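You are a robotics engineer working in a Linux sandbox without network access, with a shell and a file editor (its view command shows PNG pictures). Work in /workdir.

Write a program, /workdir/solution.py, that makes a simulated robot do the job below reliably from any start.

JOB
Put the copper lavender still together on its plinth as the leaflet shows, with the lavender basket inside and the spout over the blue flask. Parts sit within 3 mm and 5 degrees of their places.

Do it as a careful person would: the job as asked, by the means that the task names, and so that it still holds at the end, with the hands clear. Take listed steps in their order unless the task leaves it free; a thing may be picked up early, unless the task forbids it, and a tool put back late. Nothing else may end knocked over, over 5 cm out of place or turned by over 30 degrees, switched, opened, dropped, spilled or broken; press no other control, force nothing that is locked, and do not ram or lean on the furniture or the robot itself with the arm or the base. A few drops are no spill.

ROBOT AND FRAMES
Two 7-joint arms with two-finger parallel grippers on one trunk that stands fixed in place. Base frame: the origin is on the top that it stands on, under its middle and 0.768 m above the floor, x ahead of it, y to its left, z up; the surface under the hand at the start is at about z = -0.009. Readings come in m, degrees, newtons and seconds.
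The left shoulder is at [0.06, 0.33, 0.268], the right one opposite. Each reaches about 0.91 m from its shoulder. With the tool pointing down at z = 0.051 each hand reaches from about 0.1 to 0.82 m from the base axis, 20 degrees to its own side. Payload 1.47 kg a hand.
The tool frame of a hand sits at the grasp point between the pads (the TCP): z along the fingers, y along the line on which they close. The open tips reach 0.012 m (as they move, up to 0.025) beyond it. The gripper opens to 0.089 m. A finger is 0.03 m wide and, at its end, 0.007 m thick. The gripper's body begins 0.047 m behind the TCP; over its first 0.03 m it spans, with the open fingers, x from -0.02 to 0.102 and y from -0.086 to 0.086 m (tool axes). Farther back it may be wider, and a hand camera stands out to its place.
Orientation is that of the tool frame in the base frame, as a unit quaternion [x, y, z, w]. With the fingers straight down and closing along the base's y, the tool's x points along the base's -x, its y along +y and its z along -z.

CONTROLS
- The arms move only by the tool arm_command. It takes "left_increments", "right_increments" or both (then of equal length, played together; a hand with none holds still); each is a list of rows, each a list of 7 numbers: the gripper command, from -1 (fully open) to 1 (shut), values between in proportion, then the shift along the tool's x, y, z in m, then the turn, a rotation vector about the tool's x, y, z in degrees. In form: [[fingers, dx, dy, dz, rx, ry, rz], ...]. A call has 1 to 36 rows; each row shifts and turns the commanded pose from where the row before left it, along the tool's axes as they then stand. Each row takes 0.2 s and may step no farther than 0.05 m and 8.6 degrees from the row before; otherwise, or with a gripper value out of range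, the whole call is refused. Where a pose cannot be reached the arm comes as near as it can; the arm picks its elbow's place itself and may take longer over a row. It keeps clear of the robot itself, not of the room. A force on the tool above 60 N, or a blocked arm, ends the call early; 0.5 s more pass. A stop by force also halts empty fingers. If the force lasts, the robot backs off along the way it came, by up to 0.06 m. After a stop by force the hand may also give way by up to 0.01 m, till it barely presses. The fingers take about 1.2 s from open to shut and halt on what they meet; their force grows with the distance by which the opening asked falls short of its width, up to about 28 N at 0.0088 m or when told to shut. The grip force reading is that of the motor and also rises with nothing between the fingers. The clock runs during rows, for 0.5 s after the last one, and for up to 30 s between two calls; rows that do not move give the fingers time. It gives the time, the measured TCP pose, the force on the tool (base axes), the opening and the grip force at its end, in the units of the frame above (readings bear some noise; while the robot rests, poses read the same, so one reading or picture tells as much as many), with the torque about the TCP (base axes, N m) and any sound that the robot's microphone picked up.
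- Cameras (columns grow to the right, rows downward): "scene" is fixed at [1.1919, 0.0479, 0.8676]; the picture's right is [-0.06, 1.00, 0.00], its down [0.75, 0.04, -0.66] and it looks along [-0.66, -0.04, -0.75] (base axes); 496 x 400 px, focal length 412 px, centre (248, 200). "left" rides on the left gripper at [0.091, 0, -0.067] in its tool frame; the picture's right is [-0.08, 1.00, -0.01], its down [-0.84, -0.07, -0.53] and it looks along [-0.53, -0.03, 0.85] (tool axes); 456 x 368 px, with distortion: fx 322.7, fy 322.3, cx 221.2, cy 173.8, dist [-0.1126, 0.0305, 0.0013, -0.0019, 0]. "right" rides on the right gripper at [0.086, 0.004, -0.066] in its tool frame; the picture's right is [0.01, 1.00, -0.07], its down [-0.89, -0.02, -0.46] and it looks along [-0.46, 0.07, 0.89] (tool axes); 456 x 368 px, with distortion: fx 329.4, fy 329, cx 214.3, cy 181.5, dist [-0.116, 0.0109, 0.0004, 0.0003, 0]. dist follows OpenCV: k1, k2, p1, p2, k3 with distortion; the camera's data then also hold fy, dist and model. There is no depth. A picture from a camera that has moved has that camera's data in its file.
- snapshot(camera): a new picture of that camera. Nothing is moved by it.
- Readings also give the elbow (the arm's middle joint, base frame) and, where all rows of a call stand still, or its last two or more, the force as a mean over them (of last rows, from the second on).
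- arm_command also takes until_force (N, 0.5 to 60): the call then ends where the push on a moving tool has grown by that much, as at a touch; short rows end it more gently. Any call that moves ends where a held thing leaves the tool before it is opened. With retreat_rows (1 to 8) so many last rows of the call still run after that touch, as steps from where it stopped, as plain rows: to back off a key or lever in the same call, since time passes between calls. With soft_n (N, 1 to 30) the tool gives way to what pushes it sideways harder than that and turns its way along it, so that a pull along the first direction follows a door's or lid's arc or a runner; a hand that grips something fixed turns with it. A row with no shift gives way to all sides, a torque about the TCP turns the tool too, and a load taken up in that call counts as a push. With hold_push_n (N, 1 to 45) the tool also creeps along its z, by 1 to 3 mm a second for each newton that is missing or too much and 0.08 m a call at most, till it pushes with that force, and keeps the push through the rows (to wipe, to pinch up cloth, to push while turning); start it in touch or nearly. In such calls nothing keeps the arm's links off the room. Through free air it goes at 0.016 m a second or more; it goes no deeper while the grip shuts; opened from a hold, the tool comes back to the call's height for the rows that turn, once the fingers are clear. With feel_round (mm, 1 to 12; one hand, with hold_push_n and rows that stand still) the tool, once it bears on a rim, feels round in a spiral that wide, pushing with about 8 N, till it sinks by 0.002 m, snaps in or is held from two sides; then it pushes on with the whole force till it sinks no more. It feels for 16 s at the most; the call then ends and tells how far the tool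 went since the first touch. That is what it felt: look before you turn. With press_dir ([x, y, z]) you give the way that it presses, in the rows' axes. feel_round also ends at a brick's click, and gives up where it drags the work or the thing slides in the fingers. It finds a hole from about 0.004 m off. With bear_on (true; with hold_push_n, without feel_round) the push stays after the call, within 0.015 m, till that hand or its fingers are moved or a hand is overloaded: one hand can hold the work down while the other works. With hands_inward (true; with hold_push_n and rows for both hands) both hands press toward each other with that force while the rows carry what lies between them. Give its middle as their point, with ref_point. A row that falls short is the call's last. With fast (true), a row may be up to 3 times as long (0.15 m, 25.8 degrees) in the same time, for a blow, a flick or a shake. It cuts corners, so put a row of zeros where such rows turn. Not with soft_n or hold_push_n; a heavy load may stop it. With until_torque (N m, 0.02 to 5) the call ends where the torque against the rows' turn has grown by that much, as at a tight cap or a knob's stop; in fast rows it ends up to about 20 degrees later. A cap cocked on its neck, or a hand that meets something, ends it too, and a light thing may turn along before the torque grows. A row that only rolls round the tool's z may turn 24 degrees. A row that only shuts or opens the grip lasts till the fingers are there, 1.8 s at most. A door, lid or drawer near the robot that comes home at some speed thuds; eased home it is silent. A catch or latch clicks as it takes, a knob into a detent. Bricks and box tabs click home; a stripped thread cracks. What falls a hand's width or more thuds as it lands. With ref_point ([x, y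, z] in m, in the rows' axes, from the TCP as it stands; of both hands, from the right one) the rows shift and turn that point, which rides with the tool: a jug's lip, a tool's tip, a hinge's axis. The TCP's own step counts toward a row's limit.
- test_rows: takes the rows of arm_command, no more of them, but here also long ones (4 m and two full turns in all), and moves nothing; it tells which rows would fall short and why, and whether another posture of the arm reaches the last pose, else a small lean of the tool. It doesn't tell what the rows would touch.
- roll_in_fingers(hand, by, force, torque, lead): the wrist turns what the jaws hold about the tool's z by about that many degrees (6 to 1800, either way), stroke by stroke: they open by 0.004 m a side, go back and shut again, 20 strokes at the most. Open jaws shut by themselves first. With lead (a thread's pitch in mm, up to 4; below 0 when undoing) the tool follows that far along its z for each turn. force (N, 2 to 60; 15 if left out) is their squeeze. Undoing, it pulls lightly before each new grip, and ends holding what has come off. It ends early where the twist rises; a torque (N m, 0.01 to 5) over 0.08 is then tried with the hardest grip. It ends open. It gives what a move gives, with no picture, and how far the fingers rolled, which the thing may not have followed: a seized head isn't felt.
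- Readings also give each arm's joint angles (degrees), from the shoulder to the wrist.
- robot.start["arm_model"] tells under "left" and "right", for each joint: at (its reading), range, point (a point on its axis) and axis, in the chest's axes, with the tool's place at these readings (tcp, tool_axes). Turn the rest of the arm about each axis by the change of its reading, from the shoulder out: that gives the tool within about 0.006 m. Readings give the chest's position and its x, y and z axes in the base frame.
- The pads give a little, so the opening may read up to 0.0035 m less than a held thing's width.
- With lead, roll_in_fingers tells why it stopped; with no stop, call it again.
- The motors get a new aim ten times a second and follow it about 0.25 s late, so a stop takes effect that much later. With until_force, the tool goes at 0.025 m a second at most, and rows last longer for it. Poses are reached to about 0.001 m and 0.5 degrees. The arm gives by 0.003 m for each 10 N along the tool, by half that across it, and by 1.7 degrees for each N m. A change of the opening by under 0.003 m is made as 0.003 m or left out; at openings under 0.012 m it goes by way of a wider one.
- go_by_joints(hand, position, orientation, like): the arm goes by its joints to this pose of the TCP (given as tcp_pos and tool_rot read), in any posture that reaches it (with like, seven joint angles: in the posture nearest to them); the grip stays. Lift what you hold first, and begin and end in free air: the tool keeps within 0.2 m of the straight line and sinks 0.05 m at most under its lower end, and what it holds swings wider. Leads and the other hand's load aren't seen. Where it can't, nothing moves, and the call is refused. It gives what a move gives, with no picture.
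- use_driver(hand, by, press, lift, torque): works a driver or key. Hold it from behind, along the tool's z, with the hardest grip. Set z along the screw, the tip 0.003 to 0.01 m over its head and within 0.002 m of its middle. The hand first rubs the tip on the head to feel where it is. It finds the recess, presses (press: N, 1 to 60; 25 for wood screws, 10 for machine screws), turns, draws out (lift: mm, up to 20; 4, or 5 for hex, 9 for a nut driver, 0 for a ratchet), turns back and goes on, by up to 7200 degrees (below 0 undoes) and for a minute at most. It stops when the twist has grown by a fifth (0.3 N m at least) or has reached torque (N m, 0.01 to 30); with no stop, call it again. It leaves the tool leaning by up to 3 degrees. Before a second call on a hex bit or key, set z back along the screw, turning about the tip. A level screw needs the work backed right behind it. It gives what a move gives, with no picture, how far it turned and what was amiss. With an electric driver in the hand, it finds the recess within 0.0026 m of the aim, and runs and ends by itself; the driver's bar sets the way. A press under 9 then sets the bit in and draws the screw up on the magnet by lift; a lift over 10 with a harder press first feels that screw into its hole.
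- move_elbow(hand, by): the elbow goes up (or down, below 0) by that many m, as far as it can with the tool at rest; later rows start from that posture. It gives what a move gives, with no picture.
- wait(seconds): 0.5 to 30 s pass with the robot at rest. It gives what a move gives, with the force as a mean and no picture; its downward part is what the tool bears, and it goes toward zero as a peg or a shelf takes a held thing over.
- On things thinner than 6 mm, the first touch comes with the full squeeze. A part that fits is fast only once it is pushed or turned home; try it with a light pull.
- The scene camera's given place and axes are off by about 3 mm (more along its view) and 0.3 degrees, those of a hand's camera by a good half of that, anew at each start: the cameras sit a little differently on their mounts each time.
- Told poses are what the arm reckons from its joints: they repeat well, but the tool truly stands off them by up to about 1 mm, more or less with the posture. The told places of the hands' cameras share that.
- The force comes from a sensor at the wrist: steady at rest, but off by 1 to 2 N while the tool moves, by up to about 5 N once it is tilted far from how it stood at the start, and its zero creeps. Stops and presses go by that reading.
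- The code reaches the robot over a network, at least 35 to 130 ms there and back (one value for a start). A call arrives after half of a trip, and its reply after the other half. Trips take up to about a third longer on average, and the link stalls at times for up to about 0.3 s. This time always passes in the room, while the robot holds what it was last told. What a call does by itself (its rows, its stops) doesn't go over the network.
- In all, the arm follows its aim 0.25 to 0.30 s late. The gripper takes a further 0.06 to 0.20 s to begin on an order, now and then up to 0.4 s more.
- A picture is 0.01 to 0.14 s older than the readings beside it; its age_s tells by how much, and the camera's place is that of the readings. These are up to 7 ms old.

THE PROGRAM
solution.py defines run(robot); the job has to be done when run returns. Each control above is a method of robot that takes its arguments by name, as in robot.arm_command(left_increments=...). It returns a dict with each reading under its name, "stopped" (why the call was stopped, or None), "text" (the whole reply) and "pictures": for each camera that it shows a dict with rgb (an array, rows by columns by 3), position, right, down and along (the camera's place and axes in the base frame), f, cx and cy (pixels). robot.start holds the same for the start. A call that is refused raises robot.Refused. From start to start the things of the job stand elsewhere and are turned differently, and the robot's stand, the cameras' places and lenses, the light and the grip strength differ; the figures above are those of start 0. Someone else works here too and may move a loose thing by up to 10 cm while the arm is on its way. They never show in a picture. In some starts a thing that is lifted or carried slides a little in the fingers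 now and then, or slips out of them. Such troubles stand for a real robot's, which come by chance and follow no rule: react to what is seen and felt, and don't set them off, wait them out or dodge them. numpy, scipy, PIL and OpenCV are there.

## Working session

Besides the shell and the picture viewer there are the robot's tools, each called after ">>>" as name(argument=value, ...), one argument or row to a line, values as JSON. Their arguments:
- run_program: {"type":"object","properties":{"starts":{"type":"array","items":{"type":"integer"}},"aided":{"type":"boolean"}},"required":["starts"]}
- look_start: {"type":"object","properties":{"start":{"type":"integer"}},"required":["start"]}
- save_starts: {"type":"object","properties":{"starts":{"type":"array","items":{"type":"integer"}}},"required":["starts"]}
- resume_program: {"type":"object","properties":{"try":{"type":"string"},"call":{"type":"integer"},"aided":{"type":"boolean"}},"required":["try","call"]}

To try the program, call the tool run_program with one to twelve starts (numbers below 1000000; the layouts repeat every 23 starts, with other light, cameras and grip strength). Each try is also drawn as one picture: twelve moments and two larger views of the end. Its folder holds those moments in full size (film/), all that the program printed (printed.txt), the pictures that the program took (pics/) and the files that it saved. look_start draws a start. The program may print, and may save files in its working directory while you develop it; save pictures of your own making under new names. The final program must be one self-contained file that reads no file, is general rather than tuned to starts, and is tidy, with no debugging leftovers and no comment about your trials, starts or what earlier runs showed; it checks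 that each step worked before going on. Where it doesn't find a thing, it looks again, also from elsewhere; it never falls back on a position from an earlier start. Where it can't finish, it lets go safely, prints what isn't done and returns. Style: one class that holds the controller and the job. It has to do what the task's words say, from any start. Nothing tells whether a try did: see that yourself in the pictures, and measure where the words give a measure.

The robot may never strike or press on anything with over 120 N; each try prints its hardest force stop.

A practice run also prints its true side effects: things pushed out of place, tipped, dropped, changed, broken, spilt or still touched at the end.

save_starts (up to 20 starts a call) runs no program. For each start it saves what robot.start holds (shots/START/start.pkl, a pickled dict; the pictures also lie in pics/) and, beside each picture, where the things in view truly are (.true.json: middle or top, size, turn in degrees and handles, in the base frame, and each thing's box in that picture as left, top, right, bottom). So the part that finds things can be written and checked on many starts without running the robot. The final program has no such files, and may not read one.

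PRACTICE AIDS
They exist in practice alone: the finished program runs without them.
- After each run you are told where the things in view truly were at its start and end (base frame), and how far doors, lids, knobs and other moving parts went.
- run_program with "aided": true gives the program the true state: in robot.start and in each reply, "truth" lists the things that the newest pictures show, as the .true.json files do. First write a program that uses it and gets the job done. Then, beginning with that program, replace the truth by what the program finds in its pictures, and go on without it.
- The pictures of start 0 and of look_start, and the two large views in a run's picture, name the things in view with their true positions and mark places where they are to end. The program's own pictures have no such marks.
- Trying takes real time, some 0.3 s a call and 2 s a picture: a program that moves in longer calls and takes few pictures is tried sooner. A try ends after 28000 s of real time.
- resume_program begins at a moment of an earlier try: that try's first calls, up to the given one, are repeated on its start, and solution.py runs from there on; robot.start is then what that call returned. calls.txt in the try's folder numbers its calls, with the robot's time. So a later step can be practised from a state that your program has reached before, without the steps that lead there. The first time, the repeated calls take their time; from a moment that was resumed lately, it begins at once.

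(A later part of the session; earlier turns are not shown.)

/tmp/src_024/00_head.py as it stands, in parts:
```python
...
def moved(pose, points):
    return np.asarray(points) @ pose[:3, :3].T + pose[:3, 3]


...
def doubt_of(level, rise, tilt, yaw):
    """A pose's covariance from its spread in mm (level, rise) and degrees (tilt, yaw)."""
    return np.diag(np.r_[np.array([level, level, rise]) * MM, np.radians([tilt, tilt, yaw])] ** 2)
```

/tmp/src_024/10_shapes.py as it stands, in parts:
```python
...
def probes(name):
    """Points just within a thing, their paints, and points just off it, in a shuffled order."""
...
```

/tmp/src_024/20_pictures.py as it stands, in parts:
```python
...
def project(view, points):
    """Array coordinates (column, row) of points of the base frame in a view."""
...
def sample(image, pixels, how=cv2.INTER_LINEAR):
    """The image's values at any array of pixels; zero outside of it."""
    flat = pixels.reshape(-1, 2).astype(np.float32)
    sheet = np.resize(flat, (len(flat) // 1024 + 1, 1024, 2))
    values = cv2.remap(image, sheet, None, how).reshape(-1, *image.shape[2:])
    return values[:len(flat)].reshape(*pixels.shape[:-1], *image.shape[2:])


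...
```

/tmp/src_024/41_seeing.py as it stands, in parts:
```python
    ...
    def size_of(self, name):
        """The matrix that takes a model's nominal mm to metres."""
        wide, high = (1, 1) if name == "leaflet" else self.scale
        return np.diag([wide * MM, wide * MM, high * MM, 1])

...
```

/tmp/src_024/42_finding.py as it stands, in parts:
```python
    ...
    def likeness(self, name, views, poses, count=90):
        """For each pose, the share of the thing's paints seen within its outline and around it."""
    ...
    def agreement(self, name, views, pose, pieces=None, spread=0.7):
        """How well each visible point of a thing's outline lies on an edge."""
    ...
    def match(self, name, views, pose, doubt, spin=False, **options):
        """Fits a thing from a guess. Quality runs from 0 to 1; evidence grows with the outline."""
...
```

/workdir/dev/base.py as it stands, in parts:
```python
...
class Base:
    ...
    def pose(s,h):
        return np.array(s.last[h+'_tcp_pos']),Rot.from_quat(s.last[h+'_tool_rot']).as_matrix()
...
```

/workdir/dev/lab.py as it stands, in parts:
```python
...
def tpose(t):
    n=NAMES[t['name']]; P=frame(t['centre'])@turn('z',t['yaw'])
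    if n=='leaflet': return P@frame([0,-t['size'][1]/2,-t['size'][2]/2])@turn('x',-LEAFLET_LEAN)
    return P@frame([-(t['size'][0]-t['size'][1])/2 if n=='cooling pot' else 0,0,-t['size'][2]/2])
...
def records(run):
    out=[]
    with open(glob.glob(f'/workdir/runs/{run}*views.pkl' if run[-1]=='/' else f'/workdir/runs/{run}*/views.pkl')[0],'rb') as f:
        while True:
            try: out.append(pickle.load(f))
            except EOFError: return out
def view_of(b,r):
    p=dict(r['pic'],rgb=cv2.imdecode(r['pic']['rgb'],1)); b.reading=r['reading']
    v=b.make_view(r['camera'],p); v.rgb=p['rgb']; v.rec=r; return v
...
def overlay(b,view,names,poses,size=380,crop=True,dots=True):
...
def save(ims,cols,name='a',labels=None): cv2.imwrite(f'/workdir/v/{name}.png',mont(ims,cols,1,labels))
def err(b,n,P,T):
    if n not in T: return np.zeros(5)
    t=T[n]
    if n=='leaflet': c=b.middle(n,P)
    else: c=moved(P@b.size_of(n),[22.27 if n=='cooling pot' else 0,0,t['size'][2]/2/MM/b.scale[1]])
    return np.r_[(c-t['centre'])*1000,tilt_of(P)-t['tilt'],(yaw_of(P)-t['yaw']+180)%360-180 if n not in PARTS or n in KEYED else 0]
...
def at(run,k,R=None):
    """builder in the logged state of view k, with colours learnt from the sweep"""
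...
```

```bash
cd /workdir && P=runs/024_start210/pics; python3 dev/mont.py v/m210.png 3 1.3 $P/082_left.png $P/085_left.png $P/089_right.png $P/092_left.png $P/076_scene.png $P/103_right.png; cat src/41_seeing.py; cat src/42_finding.py
```

```text
    # ------------------------------------------------------------ seeing

    def make_view(self, camera, picture):
        axes = np.array([picture["right"], picture["down"], picture["along"]]).T
        told = frame(picture["position"], Rotation.from_matrix(axes).as_matrix())
        rgb = picture["rgb"]
        return SimpleNamespace(
            camera=camera, told=told, pose=told @ self.mount_fix[camera],
            focal=np.array([picture["f"], picture.get("fy", picture["f"])]),
            centre=np.array([picture["cx"], picture["cy"]]) - 0.5,
            dist=picture.get("dist", np.zeros(5)), size=np.array(rgb.shape[1::-1]),
            edges=edge_field(rgb), colours=log_colours(rgb), paints=None, slack=np.zeros(3),
            hands=[(self.tool(hand), self.opening(hand)) for hand in HANDS],
            robot=np.vstack([self.trunk * [1, 1, 1, 0.75]]
                            + [arm_balls(self.arms[hand], self.joints(hand))[0] * [1, 1, 1, 1.3]
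                               for hand in HANDS if hand != camera]))

    def size_of(self, name):
        """The matrix that takes a model's nominal mm to metres."""
        wide, high = (1, 1) if name == "leaflet" else self.scale
        return np.diag([wide * MM, wide * MM, high * MM, 1])

    def unhidden(self, view, points, poses):
        """Which points are in the picture and not behind the robot or one of the posed things."""
        eye = view.pose[:3, 3]
        shown = in_frame(view, project(view, points))
        centres, radii = view.robot[:, :3] - eye, view.robot[:, 3]
        passing = unit(points - eye) @ centres.T
        shown &= ~np.any((np.sum(centres ** 2, 1) - passing ** 2 < radii ** 2) & (passing > 0)
                         & (passing < np.linalg.norm(points - eye, axis=1, keepdims=True)), 1)
        for hand, (tool, opening) in zip(HANDS, view.hands):
            boxes = hand_boxes(opening)[4 if hand == view.camera else 0:]
            local, local_eye = moved(inverse(tool), points), moved(inverse(tool), eye)
            enter, leave = ray_span(boxes[:, None, 0] - MM, boxes[:, None, 1] + MM,
                                    local, local_eye - local)
            shown &= ~np.any(enter < np.minimum(leave, 1), 0)
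        for name, pose in poses.items():
            back = inverse(pose @ self.size_of(name))
            shown[shown] = ~hidden_by(SHAPES[name], moved(back, points[shown]), moved(back, eye))
        return shown

    def seen_outline(self, view, name, poses, pieces=None):
        """The visible outline of a thing as points and tangents in its own model."""
        model = poses[name] @ self.size_of(name)
        eye = moved(inverse(model), view.pose[:3, 3])
        step = 3 * np.linalg.norm(eye - [0, 0, 40]) / view.focal[0]
        points, tangents, outward = outline(pieces or SHAPES[name], eye, step)
        shown = self.unhidden(view, moved(model, points + 0.7 * outward), poses)
        shown &= np.abs(np.sum(tangents * unit(eye - points), 1)) < 0.95
        return points[shown], tangents[shown]

    def drawn(self, view, name, pose, points, tangents):
        """An outline's points in the base frame, their pixels and their normals in the picture."""
        model = pose @ self.size_of(name)
        places = moved(model, points)
        pixels = project(view, places)
        ahead = unit(project(view, moved(model, points + 0.1 * tangents)) - pixels)
        return places, pixels, ahead[:, ::-1] * [1, -1]

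    def fit(self, views, guesses, spreads=(4, 2.5, 1.5, 1, 0.8), anchors=(), slack=0.3 * MM,
            calibrate=False):
        """Lays the outlines of things on the edges of several pictures at once.

        guesses maps a name to (pose, doubt), doubt being the 6 x 6 covariance of a shift and
        a turn about the thing's middle. Anchors are things that stay where they are known to
        be, and each camera may stand off its place by about slack. With calibrate, the size of
        the kit and the cameras' mounts are fitted too.
        """
        poses = {**self.poses, **{name: pose for name, (pose, _) in guesses.items()}}
        blocks = {name: doubt for name, (_, doubt) in guesses.items()}
        blocks.update({k: np.eye(3) * slack ** 2 for k in range(len(views))})
        if calibrate:
            blocks["scale"] = np.eye(2) * 0.04 ** 2
            for camera in {view.camera for view in views}:
                loose = 2 if camera == "scene" else 1
                blocks[camera] = doubt_of(1.5 * loose, 2 * loose, 0.2 * loose, 0.2 * loose)
        ends = np.cumsum([len(block) for block in blocks.values()])
        slot = {key: slice(end - len(block), end) for (key, block), end in zip(blocks.items(), ends)}
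        prior, total = np.zeros((ends[-1], ends[-1])), np.zeros(ends[-1])
        for key, block in blocks.items():
            prior[slot[key], slot[key]] = inverse(block)

        def place_cameras():
            for k, view in enumerate(views):
                view.slack = total[slot[k]].copy()
                view.pose = frame(view.slack) @ view.told @ self.mount_fix[view.camera]

        place_cameras()
        for stage, spread in enumerate(spreads):
            if stage % 2 == 0:
                lines = {(k, name): self.seen_outline(view, name, poses)
                         for k, view in enumerate(views) for name in (*guesses, *anchors)}
            for _ in range(3):
                stiffness, pull = prior.copy(), -prior @ total
                for (k, name), (points, tangents) in lines.items():
                    if len(points) < 5:
                        continue
                    view, pose = views[k], poses[name]
                    places, pixels, normals = self.drawn(view, name, pose, points, tangents)
                    twins = None
                    if name == "pipe" and spread > 1:
                        across = unit(np.cross(view.pose[:3, 3] - places, tangents @ pose[:3, :3].T))
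                        twins = project(view, places + 2 * PIPE_RADIUS * MM * self.scale[0] * across)
                    offset, trust = nearest_edges(view, pixels, normals, spread, twins)
                    nudged = project(view, places + 1e-5 * np.eye(3)[:, None])
                    rate = np.sum((nudged - pixels) * normals, 2).T / 1e-5
                    rows = np.zeros((len(points), len(total)))
                    rows[:, slot[k]] = -rate
                    if name in guesses:
                        lever = places - self.middle(name, pose)
                        rows[:, slot[name]] = np.hstack([rate, np.cross(lever, rate)])
                    if calibrate:
                        stretch = (rate @ pose[:3, :3]) * points * MM
                        rows[:, slot["scale"]] = stretch @ [[1, 0], [1, 0], [0, 1]]
                        twist, axes = np.cross(places - view.pose[:3, 3], rate), view.pose[:3, :3]
                        rows[:, slot[view.camera]] = -np.hstack([rate @ axes, twist @ axes])
                    weighted = rows.T * trust / spread ** 2
                    stiffness += weighted @ rows
                    pull += weighted @ offset
                step = np.linalg.solve(stiffness, pull)
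                total += step
                for name in guesses:
                    shift, rotvec = step[slot[name]].reshape(2, 3)
                    pivot = self.middle(name, poses[name])
                    poses[name] = frame(shift) @ turn_about(pivot, rotvec) @ poses[name]
                if calibrate:
                    self.scale = self.scale + step[slot["scale"]]
                    for camera in {view.camera for view in views}:
                        shift, rotvec = step[slot[camera]].reshape(2, 3)
                        self.mount_fix[camera] @= frame(shift) @ turn_about(np.zeros(3), rotvec)
                place_cameras()
        return {name: poses[name] for name in guesses}

    def middle(self, name, pose):
        return moved(pose @ self.size_of(name), [0, 0, HEIGHT[name] / 2])

    # ------------------------------------------------------------ finding

    def spot_station(self, views):
        """A first pose for the station, from the cool board lying on the warm table."""
        cell, ticks = 0.005, np.arange(-1.0, 1.3, 0.005)
        plan = grid(ticks, ticks, [0.005]).reshape(len(ticks), len(ticks), 3)
        warming = np.zeros((*plan.shape[:2], 2), np.float32)
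        for view in views:
            warmth = cv2.GaussianBlur(sample(view.colours[..., 0], project(view, plan)), (0, 0), 1.5)
            slope = np.dstack(np.gradient(warmth))
            seen = self.unhidden(view, plan.reshape(-1, 3), {}).reshape(plan.shape[:2])
            seen = cv2.erode(np.uint8(seen), np.ones((9, 9), np.uint8))[..., None]
            warming += seen * slope / (np.linalg.norm(slope, axis=2, keepdims=True) + 0.04)
        warming = cv2.GaussianBlur(warming, (0, 0), 1.5)
        local = grid(*[np.arange(-105, 106) * cell / MM] * 2, [0])
        best = (-np.inf, None)
        for yaw in range(0, 360, 3):
            places = moved(turn("z", -yaw), local)
            warm = np.float32((beyond(BOARD, places) > 0) | (beyond(PLINTH, places) < 0))
            match = sum(cv2.filter2D(warming[..., axis], -1, kernel)
                        for axis, kernel in enumerate(np.gradient(warm.reshape(211, 211))))
            if match.max() > best[0]:
                best = (match.max(), frame(plan.reshape(-1, 3)[match.argmax()]) @ turn("z", yaw))
        return best[1]

    def learn_colours(self, views):
        """Takes each camera's colour cast from the board."""
        places = grid(np.arange(-410, 411, 10), np.arange(-190, 100, 10), [0])
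        points = moved(self.poses["station"] @ self.size_of("station"), places)
        for camera in {view.camera for view in views}:
            board = [sample(view.colours, project(view, points))[self.unhidden(view, points, self.poses)]
                     for view in views if view.camera == camera]
            self.casts[camera] = np.median(np.vstack([*board, self.casts[camera]]), 0)

    def paint_at(self, view, points, paints):
        """How well the picture shows the expected paints at rows of points."""
        if view.paints is None:
            view.paints = paint_shares(view.colours - self.casts[view.camera])
        pixels, shares = project(view, points), np.zeros(points.shape[:-1])
        for paint in set(paints):
            shares[:, paints == paint] = sample(view.paints[paint], pixels[:, paints == paint])
        return shares.mean(1)

    def likeness(self, name, views, poses, count=90):
        """For each pose, the share of the thing's paints seen within its outline and around it."""
        inner, paints, outer = (column[:count] for column in probes(name))
        models = np.asarray(poses) @ self.size_of(name)
        middles = models[:, :3] @ [0, 0, HEIGHT[name] / 2, 1]
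        shares, counts = np.zeros((2, len(models))), np.zeros(len(models))
        for view in views:
            shown = self.unhidden(view, middles, {})
            counts += shown
            for share, points in zip(shares, (inner, outer)) if shown.any() else ():
                places = points @ models[shown, :3, :3].transpose(0, 2, 1) + models[shown, None, :3, 3]
                share[shown] += self.paint_at(view, places, paints)
        return shares / (counts + 0.3)

    def ground(self, places):
        """The points of table, board or plinth at places given in the station's nominal mm."""
        places = np.array(places, float)
        places[:, 2] = np.select([beyond(PLINTH, places) < 0, beyond(BOARD, places) < 0],
                                 [DECK_Z, 0], BOARD.low[2])
        return moved(self.poses["station"] @ self.size_of("station"), places)

    def likely_spots(self, name, views, near):
        """The spots on or about the board above which the pictures show a thing's colour."""
        if name == "leaflet":
            return self.ground(grid(np.arange(-600, 601, 12), np.arange(150, 500, 12), [0]))
        spots = self.ground(grid(np.arange(-650, 651, 7), np.arange(-320, 450, 7), [0]))
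        spots = spots[(spots[:, 0] > -0.03) & (ball_gap(spots + 0.04 * UP, self.trunk) > 0)]
        if near is not None:
            spots = spots[np.linalg.norm((spots - near)[:, :2], axis=1) < 0.16]
        shares, counts = np.zeros((2, len(spots)))
        points = spots[:, None] + grid((-12, 0, 12), (-12, 0, 12), (8, 35)) * MM * (
            (4, 4, 1) if name in ("fire ring", "pipe") else (2, 2, 1) if name == "coil" else 1)
        for view in views:
            shown = self.unhidden(view, spots + 0.02 * UP, {})
            counts += shown
            if shown.any():
                shares[shown] += self.paint_at(view, points[shown], np.full(18, SHAPES[name][0].paint))
        return spots[np.argsort(-shares / (counts + 0.3))[:5000 if name == "pipe" else 2200]]

    def candidates(self, name, views, spots, upset):
        """The few poses over the spots at which the pictures' colours best fit a thing."""
        taken = [self.middle(other, pose) for other, pose in self.poses.items()
                 if other in PARTS and other not in (name, "pipe")] + self.decoys
        found = []
        for attitude in attitudes(name, upset):
            poses = self.resting(name, frame(axes=self.poses["station"][:3, :3]) @ attitude, spots)
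            for count, kept in ((10, 300), (30, 80), (90, 40)):
                within, around = self.likeness(name, views, poses, count)
                merit = within - around * (0.8 if count > 10 else 0.3)
                order = np.argsort(-merit)[:kept]
                poses, merit = poses[order], merit[order]
            found += zip(merit, poses)
        chosen = []
        for _, pose in sorted(found, key=lambda option: -option[0]):
            middle = self.middle(name, pose)
            close = [other for other in chosen if np.linalg.norm(middle - self.middle(name, other)) < 0.03]
            if (len(close) < 6 and all(angle_between(pose, other) > 25 for other in close)
                    and all(np.linalg.norm((middle - other)[:2]) > 0.03 for other in taken)):
                chosen.append(pose)
            if len(chosen) == (12 if upset else 6):
                break
        return chosen

    def agreement(self, name, views, pose, pieces=None, spread=0.7):
        """How well each visible point of a thing's outline lies on an edge."""
        shares = [np.zeros(1)]
        for view in views:
            lines = self.seen_outline(view, name, {**self.poses, name: pose}, pieces)
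            if len(lines[0]):
                shares.append(on_edges(view, *self.drawn(view, name, pose, *lines)[1:], spread))
        return np.concatenate(shares)

    def spun(self, name, views, pose):
        """A round part's pose, turned about its axis until its pointer lies on edges.

        It comes with its lead over every other turn. Pictures along the axis count the most.
        """
        sights = [unit(view.pose[:3, 3] - self.middle(name, pose)) for view in views]
        weights = np.where(np.reshape(sights, (-1, 3)) @ pose[:3, 2] > 0.86, 1, 0.6)

        def score(yaw):
            return weights @ [np.sum(self.agreement(name, [view], pose @ turn("z", yaw), [POINTERS[name]], 1.2)
                                     - 0.3) for view in views]

        scores = np.array([score(yaw) for yaw in range(0, 360, 4)])
        yaw = max(4 * scores.argmax() + np.arange(-4, 5), key=score)
        return pose @ turn("z", yaw), scores.max() - np.roll(scores, -scores.argmax())[6:-5].max()

    def match(self, name, views, pose, doubt, spin=False, **options):
        """Fits a thing from a guess. Quality runs from 0 to 1; evidence grows with the outline."""
        views = [view for view in views if in_frame(view, project(view, self.middle(name, pose)), -20)]
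        pose = self.fit(views, {name: (pose, doubt)}, (6, 4, 2.5, 1.5, 1, 0.7), **options)[name]
        if spin and name in POINTERS:
            pose, _ = self.spun(name, views, pose)
            pose = self.fit(views, {name: (pose, doubt_of(2, 2, 2, 0.5))}, (1, 0.7), **options)[name]
        shares = self.agreement(name, views, pose) * min(1, self.likeness(name, views, [pose])[0, 0] / 0.2)
        fineness = sum(view.focal[0] / np.linalg.norm((view.pose - pose)[:3, 3]) for view in views)
        return SimpleNamespace(pose=pose, quality=shares.sum() / (len(shares) + 5),
                               evidence=np.sum(shares - POOR_MATCH) / (fineness + 300))

    def possible(self, name, pose):
        """Whether a part can be there: not sunk into the top, nor through another part's wall."""
        if name not in PARTS:
            return True
        points = self.points_of(name, pose)[::3]
        for other in set(PARTS) & set(self.poses) - {name}:
            theirs = self.points_of(other, self.poses[other])[::3]
            if min(share_within(other, moved(inverse(self.poses[other] @ self.size_of(other)), points)),
                   share_within(name, moved(inverse(pose @ self.size_of(name)), theirs))) > 0.06:
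                return False
        return np.mean(points[:, 2] < self.ground(self.in_station(points))[:, 2] - 6 * MM) < 0.01

    def unexplained(self, view, name):
        """A copy of a view in which the edges of all other known things are faint."""
        kept = np.ones(view.edges.shape[:2], np.float32)
        others = {other: pose for other, pose in self.poses.items() if other != name}
        for other, pose in others.items():
            _, pixels, normals = self.drawn(view, other, pose, *self.seen_outline(view, other, others))
            dashes = pixels[:, None] + np.array([-2, 2])[:, None] * normals[:, None, ::-1] * [1, -1]
            cv2.polylines(kept, np.int32(dashes * 8), False, 0.05, 2, shift=3)
        return SimpleNamespace(**{**vars(view), "edges": view.edges * kept[..., None]})

    def search(self, name, views, near=None):
        """The best match for a thing in any attitude: anywhere, or else near a point."""
        views = [self.unexplained(view, name) for view in views]
        spots = self.likely_spots(name, views, near)
        guesses = self.candidates(name, views, spots, True)
        if name in PARTS:
            guesses += self.candidates(name, views, spots, False) + [self.place_of(name)]
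        if name == "pipe":
            guesses.append(self.on_station(PIPE_REST))

        def merit(match):
            upright = 1.4 if tilt_of(match.pose) < (8 if name == "pipe" else 35) else 1
            return self.possible(name, match.pose) * max(match.evidence, 1e-5) * match.quality * upright

        best = max((self.match(name, views, pose, doubt_of(6, 3, 12, 12)) for pose in guesses), key=merit)
        if name in PARTS:
            upended = best.pose @ frame(moved(self.size_of(name), UP * HEIGHT[name])) @ turn("x", 180)
            best = max(best, self.match(name, views, upended, doubt_of(6, 3, 12, 12)), key=merit)
        best = self.match(name, views, best.pose, doubt_of(3, 2, 3, 3), spin=True)
        best.quality *= self.possible(name, best.pose)
        return best
```

View /workdir/v/m210.png

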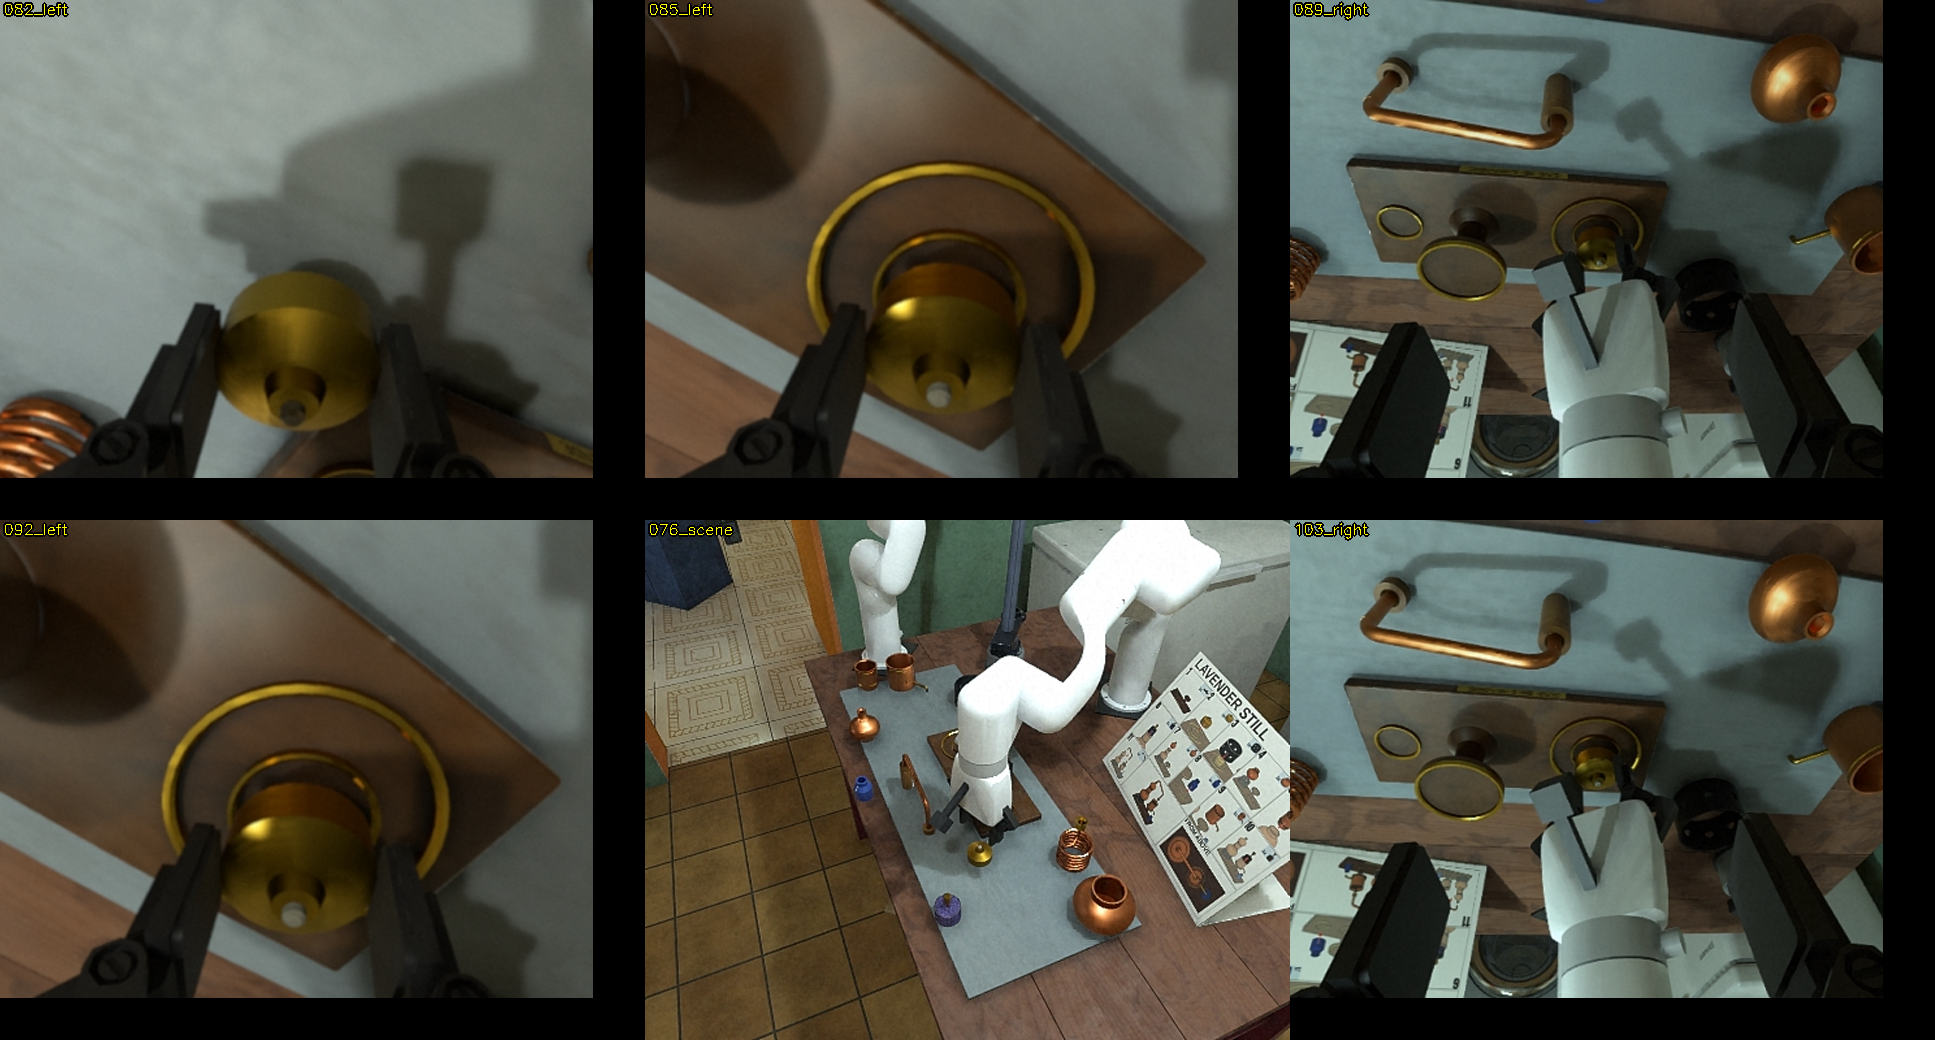

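```bash
cd /workdir && cat dev/lab.py; grep -n "POOR_MATCH =\|FAINT_MATCH\b.*=\|SLIDES =\|NUDGES =\|USUAL_PLAY\b.*=" -A2 src/*.py | head -40; cat dev/hooks.py | head -120
```

```text
"""offline lab: loads the program's source and logged views"""
from util import *
import glob,time
np.set_printoptions(precision=2,suppress=True,linewidth=170)
exec(''.join(open(f).read() for f in sorted(glob.glob('/workdir/src/*.py'))))
NAMES={'spirit burner':'burner','iron fire ring':'fire ring','copper boiler':'boiler','copper column':'column','lavender basket':'basket','onion dome':'dome','blue essence flask':'flask','cooling pot':'cooling pot','cooling coil':'coil','swan neck pipe':'pipe','still plinth':'station','leaflet':'leaflet'}
def tpose(t):
    n=NAMES[t['name']]; P=frame(t['centre'])@turn('z',t['yaw'])
    if n=='leaflet': return P@frame([0,-t['size'][1]/2,-t['size'][2]/2])@turn('x',-LEAFLET_LEAN)
    return P@frame([-(t['size'][0]-t['size'][1])/2 if n=='cooling pot' else 0,0,-t['size'][2]/2])
def builder(st=0):
    return StillBuilder(SimpleNamespace(start=start(st)))
def records(run):
    out=[]
    with open(glob.glob(f'/workdir/runs/{run}*views.pkl' if run[-1]=='/' else f'/workdir/runs/{run}*/views.pkl')[0],'rb') as f:
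        while True:
            try: out.append(pickle.load(f))
            except EOFError: return out
def view_of(b,r):
    p=dict(r['pic'],rgb=cv2.imdecode(r['pic']['rgb'],1)); b.reading=r['reading']
    v=b.make_view(r['camera'],p); v.rgb=p['rgb']; v.rec=r; return v
def tscale(T):
    return np.array(scales({t['name']:t for t in T.values()}))
def overlay(b,view,names,poses,size=380,crop=True,dots=True):
    P=[];W=[]
    for n in names:
        pts,tg=b.seen_outline(view,n,poses)[:2]
        if len(pts)<3: continue
        pl,px,nr=b.drawn(view,n,poses[n],pts,tg); P.append(px); W.append(nearest_edges(view,px,nr,0.8)[1])
    if not P: P=[np.array([[0,0],view.size])]; W=[np.zeros(2)]
    P=np.vstack(P); W=np.concatenate(W)
    lo,hi=(P.min(0)-8,P.max(0)+8) if crop is True else (np.zeros(2),view.size*1.) if crop is False else crop
    c=(lo+hi)/2; k=size/(hi-lo).max(); s=-1 if view.camera!='scene' else 1
    M=np.array([[s*k,0,size/2-s*k*c[0]],[0,s*k,size/2-s*k*c[1]]])
    im=cv2.warpAffine((255*(view.rgb[:,:,::-1]/255.)**0.75).astype(np.uint8),M,(size,size),flags=cv2.INTER_CUBIC)
    for p,w in zip(P@M[:,:2].T+M[:,2],W if dots else []): cv2.circle(im,tuple(np.int32(p*16)),14,(0,255,0) if w>0.4 else (255,0,255),-1,cv2.LINE_AA,4)
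    return im
def around(view,pt,r):
    c=project(view,pt); h=r*view.focal[0]/np.linalg.norm(pt-view.pose[:3,3]); return (c-h,c+h)
def save(ims,cols,name='a',labels=None): cv2.imwrite(f'/workdir/v/{name}.png',mont(ims,cols,1,labels))
def err(b,n,P,T):
    if n not in T: return np.zeros(5)
    t=T[n]
    if n=='leaflet': c=b.middle(n,P)
    else: c=moved(P@b.size_of(n),[22.27 if n=='cooling pot' else 0,0,t['size'][2]/2/MM/b.scale[1]])
    return np.r_[(c-t['centre'])*1000,tilt_of(P)-t['tilt'],(yaw_of(P)-t['yaw']+180)%360-180 if n not in PARTS or n in KEYED else 0]
def calibrated():
    for s,st in zip((1,3,6,7,9,10),pickle.load(open('/workdir/dev/calib.pkl','rb'))):
        R=records('009_start%d/'%s); b=builder(s); b.scale=st[1]; b.start=s
        for h in HANDS: b.mount_fix[h]=frame(st[2][h][:3])@turn_about(np.zeros(3),st[2][h][3:])
        V=[view_of(b,r) for r in R[2:]]; T={**R[-1]['truth'],**R[2]['truth']}
        b.poses={n:tpose(t) for n,t in T.items()}; b.learn_colours([v for v in V if v.rec['tag'] in('scene','mid')])
        yield b,V,T
def at(run,k,R=None):
    """builder in the logged state of view k, with colours learnt from the sweep"""
    R=R or records(run+'/'); b=builder(0); r=R[k]
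    b.poses,b.scale,b.mount_fix,b.placed=dict(r['poses']),r['scale'],r['fix'],r['placed']
    b.held=r['held'] and SimpleNamespace(**r['held'])
    for x in R[:2]: b.mounts[x['camera']]=view_of(b,x).told; b.mounts[x['camera']]=inverse(b.tool(x['camera']))@b.mounts[x['camera']]
    b.learn_colours([view_of(b,x) for x in R[2:10]]); b.reading=r['reading']; vars(b).update(r.get('more',{}))
    return b,R
src/10_shapes.py:392:SLIDES = [(0, 0), (6, 0), (13, 0), (0, -12), (0, 12), (-8, 0), (0, -28), (0, 28)]
src/10_shapes.py-393-
src/10_shapes.py-394-# A held part's play: mm along the tool's axes, then degrees about them.
src/10_shapes.py:395:USUAL_PLAY = (1, 0.4, 1.5, 0.5, 1.5, 0.05)
src/10_shapes.py-396-FLAT_PLAY = (1, 0.01, 1.5, 0.01, 1.5, 0.01)
src/10_shapes.py-397-ROLLING_PLAY = (1, 0.1, 1.5, 3, 1.5, 0.6)
--
src/10_shapes.py:400:NUDGES = [(0, 0), (0, 0), (2, 0), (-2, 0), (0, 2), (0, -2), (3, 3), (-3, -3), (3, -3), (-3, 3)]
src/10_shapes.py-401-
src/10_shapes.py-402-
--
src/20_pictures.py:4:FAINT_MATCH, POOR_MATCH, FAIR_MATCH = 0.24, 0.3, 0.42
src/20_pictures.py-5-CLEAR_LEAD = 6
src/20_pictures.py-6-


# ---- development hooks
import pickle as _pk, time as _tm, traceback as _tb
np.set_printoptions(precision=1,suppress=True,linewidth=170)
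_NAMES={'spirit burner':'burner','iron fire ring':'fire ring','copper boiler':'boiler','copper column':'column','lavender basket':'basket','onion dome':'dome','blue essence flask':'flask','cooling pot':'cooling pot','cooling coil':'coil','swan neck pipe':'pipe','still plinth':'station','leaflet':'leaflet'}
def _log(*a):
    with open('log.txt','a') as f: print(*a,file=f)
_T={}; _TAG=['']
def _tpose(n):
    t=_T[n]; P=frame(t['centre'])@turn('z',t['yaw'])
    if n=='leaflet': return P@frame([0,-t['size'][1]/2,-t['size'][2]/2])@turn('x',-LEAFLET_LEAN)
    return P@frame([-(t['size'][0]-t['size'][1])/2 if n=='cooling pot' else 0,0,-t['size'][2]/2])
def _upd(r):
    for t in r.get('truth') or []:
        if t['name'] in _NAMES: _T[_NAMES[t['name']]]=t
def _err(self,n,P):
    if n not in _T: return ''
    t=_T[n]; c=moved(P@self.size_of(n),[22.27 if n=='cooling pot' else 0,0,HEIGHT[n]/2])
    return f"err {(c-t['centre'])*1000} tilt {tilt_of(P):.1f}/{t['tilt']}"+(f" dyaw {(yaw_of(P)-t['yaw']+180)%360-180:.1f}" if n=='station' or n in KEYED else '')
def _snapshot(self,camera):
    r=self.robot.snapshot(camera=camera); _upd(r); p=r['pictures'][camera]
    rec=dict(tag=_TAG[-1],camera=camera,pic=dict(p,rgb=cv2.imencode('.png',p['rgb'],[cv2.IMWRITE_PNG_COMPRESSION,1])[1]),truth=dict(_T),reading={k:v for k,v in self.reading.items() if k not in('pictures','truth','text')},
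      poses=dict(self.poses),scale=self.scale.copy(),fix={k:v.copy() for k,v in self.mount_fix.items()},held=self.held and dict(vars(self.held)),placed=list(self.placed),
      more={k:_pk.loads(_pk.dumps(getattr(self,k))) for k in('casts','last_seen','seated','moves','shunned','shaken')})
    with open('views.pkl','ab') as f: _pk.dump(rec,f)
    self._n=getattr(self,'_n',-1)+1
    return self.make_view(camera,p)
StillBuilder.snapshot=_snapshot
def _wrap(name,after=None):
    if not hasattr(StillBuilder,name): return
    f=getattr(StillBuilder,name)
    def g(self,*a,**k):
        _TAG.append(name+':'+(a[0] if a and isinstance(a[0],str) else self.held.name if self.held else '')); t0=_tm.process_time()
        try: r=f(self,*a,**k)
        finally: tag=_TAG.pop()
        s=after and after(self,r,*a)
        if s is not None: _log(f"[{self.reading['time']:.0f}s v{getattr(self,'_n',0)} cpu{_tm.process_time()-t0:.1f}] {tag} {s}")
        return r
    setattr(StillBuilder,name,g)
def _off(self,n):
    if n not in self.poses: return ' LOST'
    d=inverse(self.place_of(n))@self.poses[n]
    return _err(self,n,self.poses[n])+(f" off {d[:3,3]*1000} tilt {tilt_of(d):.1f} yaw {yaw_of(d):.1f} misfit {self.misfit(n):.2f}" if np.linalg.norm(d[:3,3])<0.03 else f" at {np.int32(self.poses[n][:3,3]*1000)} tilt {tilt_of(self.poses[n]):.1f}")
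_Q=[]
_wrap('match',lambda s,r,*a:_Q.append(r.quality))
def _q():
    s=f" q {max(_Q,default=0):.2f}/{len(_Q)}"; _Q.clear(); return s
_wrap('inspect',lambda s,r,n,*a:_off(s,n)+_q())
_wrap('seek',lambda s,r,n,*a:_off(s,n)+_q())
_wrap('check_still',lambda s,r:f"{s.placed} {np.round(np.array(_Q)*100)}"+_q())
_wrap('see_held',lambda s,r,*a:_err(s,s.held.name,s.tool(s.held.hand)@s.held.grip)+f" grip {s.held.grip[:3,3]*1000} {Rotation.from_matrix(FINGERS_DOWN[:3,:3]@s.held.grip[:3,:3]).as_euler('zyx',degrees=True)} w {s.opening(s.held.hand)*1000:.1f}"+f" q {np.round(np.array(_Q)*100)}"+_q()[:0])
_wrap('survey',lambda s,r:_err(s,'station',s.poses['station'])+f" scale {s.scale*100} missing {[n for n in SEARCH_ORDER if n not in s.poses]}"+_q()[:0])
_wrap('choose_grasp',lambda s,r,n,g,*a:f"goals {len(g)} cost {r.cost:.1f}"+(f" {r.hand} lean {180-tilt_of(r.grasp.tool):.0f} w {r.grasp.width*1000:.1f} grip {inverse(r.grasp.tool)[:3,3]*1000}" if r.cost<1e9 else ''))
_wrap('lower',lambda s,r,*a:f"{r*1000:.1f}" if r>0.0015 else None)
def _elb(s,h):
    a=s.arms[h]; return np.linalg.norm(forward(a,solve(a,[s.tool(h)])[0])[1][0,3]-s.reading[h+'_elbow'])
_wrap('right_arm',lambda s,r,h,g:f"still {_elb(s,h):.2f} {s.joints(h)}" if _elb(s,h)>0.08 else None)
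_wrap('swing_over',lambda s,r,h,t:f"{s.tool(h)[:3,3]*1000}" if s.poses else None)
_wrap('send',lambda s,r,h,*a:f"{s.reading['stopped']} "+' '.join(l[-90:] for l in s.reading['text'].split('\n') if 'out of reach' in l)+f" {s.joints(h)}" if r and not(_TAG[-1].startswith('lower') and s.reading['stopped']) else None)
_wrap('route',lambda s,r,h,t:None if len(r) else f"NONE {s.tool(h)[:3,3]*1000} {t[:3,3]*1000}")
_wrap('notice_moves',lambda s,r,v:f"{v.camera} lost {list(set(PARTS)-set(s.poses))} shaken {s.shaken}" if r or (s.shaken and 'check_still:' not in _TAG) else None)
for _n in('put','pick','sweep','side_views','recover'): _wrap(_n)
_wrap('work',lambda s,r:f"placed {len(s.placed)}")
_mi=Mishap.__init__
def _mishap(self,*a): _mi(self,*a); _log('   MISHAP',_TAG,*a)
Mishap.__init__=_mishap
class _Robot:
    def __init__(s,r): s._r=r; s._n=0
    def __getattr__(s,k):
        f=getattr(s._r,k)
        if k in('start','Refused'): return f
        def g(**a):
            s._n+=1
            try: r=f(**a)
            except s._r.Refused as e:
                open('replies.txt','a').write(f"{s._n} {k} REFUSED {e}\n"); _log('   REFUSED',s._n,k,_TAG[2:],str(e)[:150]); raise
            if k!='snapshot':
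                n=[len(v) for q,v in a.items() if q.endswith('increments')]
                open('replies.txt','a').write(f"{s._n} {k} {n} {_TAG[2:]} {[q for q in a]} stopped={r['stopped']} {r['text']!r}\n")
            return r
        return g
_init=StillBuilder.__init__
StillBuilder.__init__=lambda s,r:_init(s,_Robot(r))
```

```bash
cd /workdir && cat src/20_pictures.py | sed -n 1,120p; cat > dev/t20.py <<'E'
from lab import *
R=records('024_start210/'); ims=[]
for k in (20,21,24,61,64):
    b,_=at('024_start210',k,R); v=view_of(b,R[k]); T=R[k]['truth']
    P=tpose(T['burner']); b.poses['burner']=P
    m=b.match('burner',[v],P,doubt_of(1,1.5,1,1),slack=1e-5)
    print(k,m.quality,b.agreement('burner',[v],m.pose).mean(),b.likeness('burner',[v],[m.pose])[:,0],err(b,'burner',m.pose,T), b.casts)
    inner,paints,_=probes('burner'); px=project(v,moved(m.pose@b.size_of('burner'),inner))
    print(np.percentile(sample(v.colours-b.casts[v.camera],px),[10,50,90],axis=0).T)
    ims.append(overlay(b,v,['burner'],{**b.poses,'burner':m.pose}))
save(ims,5)
E
cd dev && OMP_NUM_THREADS=1 python3 t20.py
```

```text
# ---------------------------------------------------------------- pictures

CLEAR_EDGE = 0.02
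FAINT_MATCH, POOR_MATCH, FAIR_MATCH = 0.24, 0.3, 0.42
CLEAR_LEAD = 6

# Mean and spread of each paint's log colours, taken against those of the slate board.
PAINTS = {
    "slate": ((0, 0, -0.15), (0.08, 0.05, 0.35)),
    "paper": ((0.11, 0.02, 0.35), (0.08, 0.05, 0.3)),
    "iron": ((0.09, 0.02, -1.5), (0.1, 0.07, 0.4)),
    "wood": ((0.5, 0.06, -0.7), (0.2, 0.12, 0.5)),
    "copper": ((0.98, 0.08, -0.55), (0.33, 0.15, 0.6)),
    "inner copper": ((1.6, 0.7, -0.7), (0.4, 0.35, 0.5)),
    "brass": ((1.0, -0.45, -0.4), (0.42, 0.2, 0.65)),
    "blue": ((-0.64, 0.28, -0.66), (0.25, 0.1, 0.45)),
    "lavender": ((-0.19, 0.46, -0.45), (0.11, 0.14, 0.4)),
}


def project(view, points):
    """Array coordinates (column, row) of points of the base frame in a view."""
    local = moved(inverse(view.pose), points)
    depth = np.maximum(local[..., 2], 1e-3)
    x, y = local[..., 0] / depth, local[..., 1] / depth
    k1, k2, p1, p2, k3 = view.dist
    r = np.minimum(x * x + y * y, 2.0)
    gain = 1 + r * (k1 + r * (k2 + r * k3))
    bent = np.stack([x * gain + 2 * p1 * x * y + p2 * (r + 2 * x * x),
                     y * gain + 2 * p2 * x * y + p1 * (r + 2 * y * y)], -1)
    return np.where(r[..., None] < 2.0, bent * view.focal + view.centre, -1e3)


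def in_frame(view, pixels, margin=3):
    return np.all((pixels > margin) & (pixels < view.size - 1 - margin), -1)


def sample(image, pixels, how=cv2.INTER_LINEAR):
    """The image's values at any array of pixels; zero outside of it."""
    flat = pixels.reshape(-1, 2).astype(np.float32)
    sheet = np.resize(flat, (len(flat) // 1024 + 1, 1024, 2))
    values = cv2.remap(image, sheet, None, how).reshape(-1, *image.shape[2:])
    return values[:len(flat)].reshape(*pixels.shape[:-1], *image.shape[2:])


def log_colours(rgb):
    """Warmth, purpleness and brightness on a log scale, where a colour cast only adds."""
    smooth = cv2.GaussianBlur(np.asarray(rgb, np.float32), (0, 0), 0.7)
    red, green, blue = np.log(smooth + 10).transpose(2, 0, 1)
    return np.dstack([red - blue, red + blue - 2 * green, (red + green + blue) / 3])


def paint_shares(colours):
    """For each paint, a picture of how likely each pixel is to show it.

    A colour that fills much of the picture is taken for the table's or the room's.
    """
    odds = {paint: (1 + np.sum(((colours - mean) / spread) ** 2, 2) / 12) ** -7.5 / np.prod(spread)
            for paint, (mean, spread) in PAINTS.items()}
    odds["copper"] += odds.pop("inner copper")
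    cell = np.array([0.05, 0.035, 0.12])
    bins = tuple(np.int32((colours - colours.min((0, 1))) / cell).transpose(2, 0, 1))
    counts = np.zeros(np.max(bins, (1, 2)) + 1)
    np.add.at(counts, bins, 1)
    common = gaussian_filter(counts, 1)[bins] * (2 * np.pi) ** 1.5 / (counts.sum() * cell.prod())
    total = sum(odds.values()) + common + 0.05
    odds["copper"] += 0.4 * odds["wood"]
    return {paint: np.float32(odd / total) for paint, odd in odds.items()}


def edge_field(rgb):
    """The squared colour gradient, with its angle doubled so that its sign drops out."""
    smooth = cv2.GaussianBlur(np.asarray(rgb, np.float32), (0, 0), 0.7)
    grey = smooth.mean(2)
    level = cv2.GaussianBlur(grey, (0, 0), 6)[..., None] + 25
    toned = smooth - 0.65 * grey[..., None]
    dx, dy = (cv2.Scharr(toned, -1, *order) / 32 / level for order in ((1, 0), (0, 1)))
    return np.dstack([(dx * dx - dy * dy).sum(2), (2 * dx * dy).sum(2)]) / CLEAR_EDGE ** 2


def doubled(normals):
    x, y = normals[..., 0], normals[..., 1]
    return np.stack([x * x - y * y, 2 * x * y], -1)


def edge_strength(view, pixels, normals, offsets):
    """How clear an edge there is across each pixel's normal, at each offset along it."""
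    line = pixels[:, None] + offsets[:, None] * normals[:, None]
    side = normals[:, None, ::-1] * [1, -1]
    field = sum(sample(view.edges, line + k * side, cv2.INTER_CUBIC) for k in (-1, 0, 1)) / 3
    return np.sqrt(np.maximum((field * doubled(normals)[:, None]).sum(2), 0))


def nearest_edges(view, pixels, normals, spread, twins=None):
    """For outline pixels: the offset along the normal to the likely edge, and the trust in it.

    twins are the pixels on a tube's other side; they tell its edges from its highlights.
    """
    step = max(0.5, spread / 5)
    half = int((2.5 * spread + 1) / step)
    offsets = np.arange(-half, half + 1) * step
    strength = edge_strength(view, pixels, normals, offsets)
    if twins is not None:
        strength = np.minimum(strength, edge_strength(view, twins, normals, offsets))
    before, here, after = strength[:, :-2], strength[:, 1:-1], strength[:, 2:]
    peak = (here > before) & (here >= after)
    bend = np.where(peak, 2 * here - before - after, 1)
    where = offsets[1:-1] + step * peak * (after - before) / (2 * bend)
    weight = peak * here ** 2 / (1 + here ** 2) * np.exp(-0.25 * (where / spread) ** 2)
    offset = (weight ** 2 * where).sum(1) / ((weight ** 2).sum(1) + 1e-9)
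    return offset, weight.max(1)


def on_edges(view, pixels, normals, spread):
    """From 0 to 1, how well each outline pixel lies on an edge that runs its way."""
    field = sample(view.edges, pixels)
    aligned = np.sum(field * doubled(normals), 1) / (np.linalg.norm(field, axis=1) + 0.3)
    return nearest_edges(view, pixels, normals, spread)[1] * np.maximum(aligned, 0) ** 4


20 0.5325312928762864 0.5421437710870497 [0.22 0.1 ] [-0.44 -0.51  0.26  0.98  0.  ] {'left': array([-0.03, -0.11,  4.89]), 'right': array([-0.19, -0.2 ,  4.92]), 'scene': array([-0.12, -0.12,  4.85])}
[[ 0.72  1.34  1.64]
 [-1.   -0.78 -0.3 ]
 [-1.72 -1.2  -0.65]]
21 0.3143071841596236 0.47510934308184927 [0.13 0.08] [ 0.05 -0.8   0.48 -0.58  0.  ] {'left': array([-0.03, -0.11,  4.89]), 'right': array([-0.19, -0.2 ,  4.92]), 'scene': array([-0.12, -0.12,  4.85])}
[[ 0.98  1.55  1.86]
 [-1.06 -0.79 -0.31]
 [-1.76 -1.41 -0.72]]
24 0.325361227204616 0.48961309474945297 [0.14 0.08] [-0.36 -0.84 -0.01 -0.63  0.  ] {'left': array([-0.03, -0.11,  4.89]), 'right': array([-0.19, -0.2 ,  4.92]), 'scene': array([-0.12, -0.12,  4.85])}
[[ 1.04  1.58  1.85]
 [-1.09 -0.81 -0.37]
 [-1.72 -1.36 -0.73]]
61 0.2616394802966522 0.42338564965474074 [0.13 0.06] [-1.09 -0.23  0.43 -0.37  0.  ] {'left': array([-0.03, -0.11,  4.89]), 'right': array([-0.19, -0.2 ,  4.92]), 'scene': array([-0.12, -0.12,  4.85])}
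[[ 0.78  1.46  1.97]
 [-0.98 -0.73 -0.2 ]
 [-1.89 -1.4  -0.76]]
64 0.2900617180519774 0.4512256799488885 [0.13 0.06] [-0.44 -1.06  0.23 -0.63  0.  ] {'left': array([-0.03, -0.11,  4.89]), 'right': array([-0.19, -0.2 ,  4.92]), 'scene': array([-0.12, -0.12,  4.85])}
[[ 0.83  1.52  2.12]
 [-1.06 -0.83 -0.27]
 [-1.83 -1.31 -0.64]]
```

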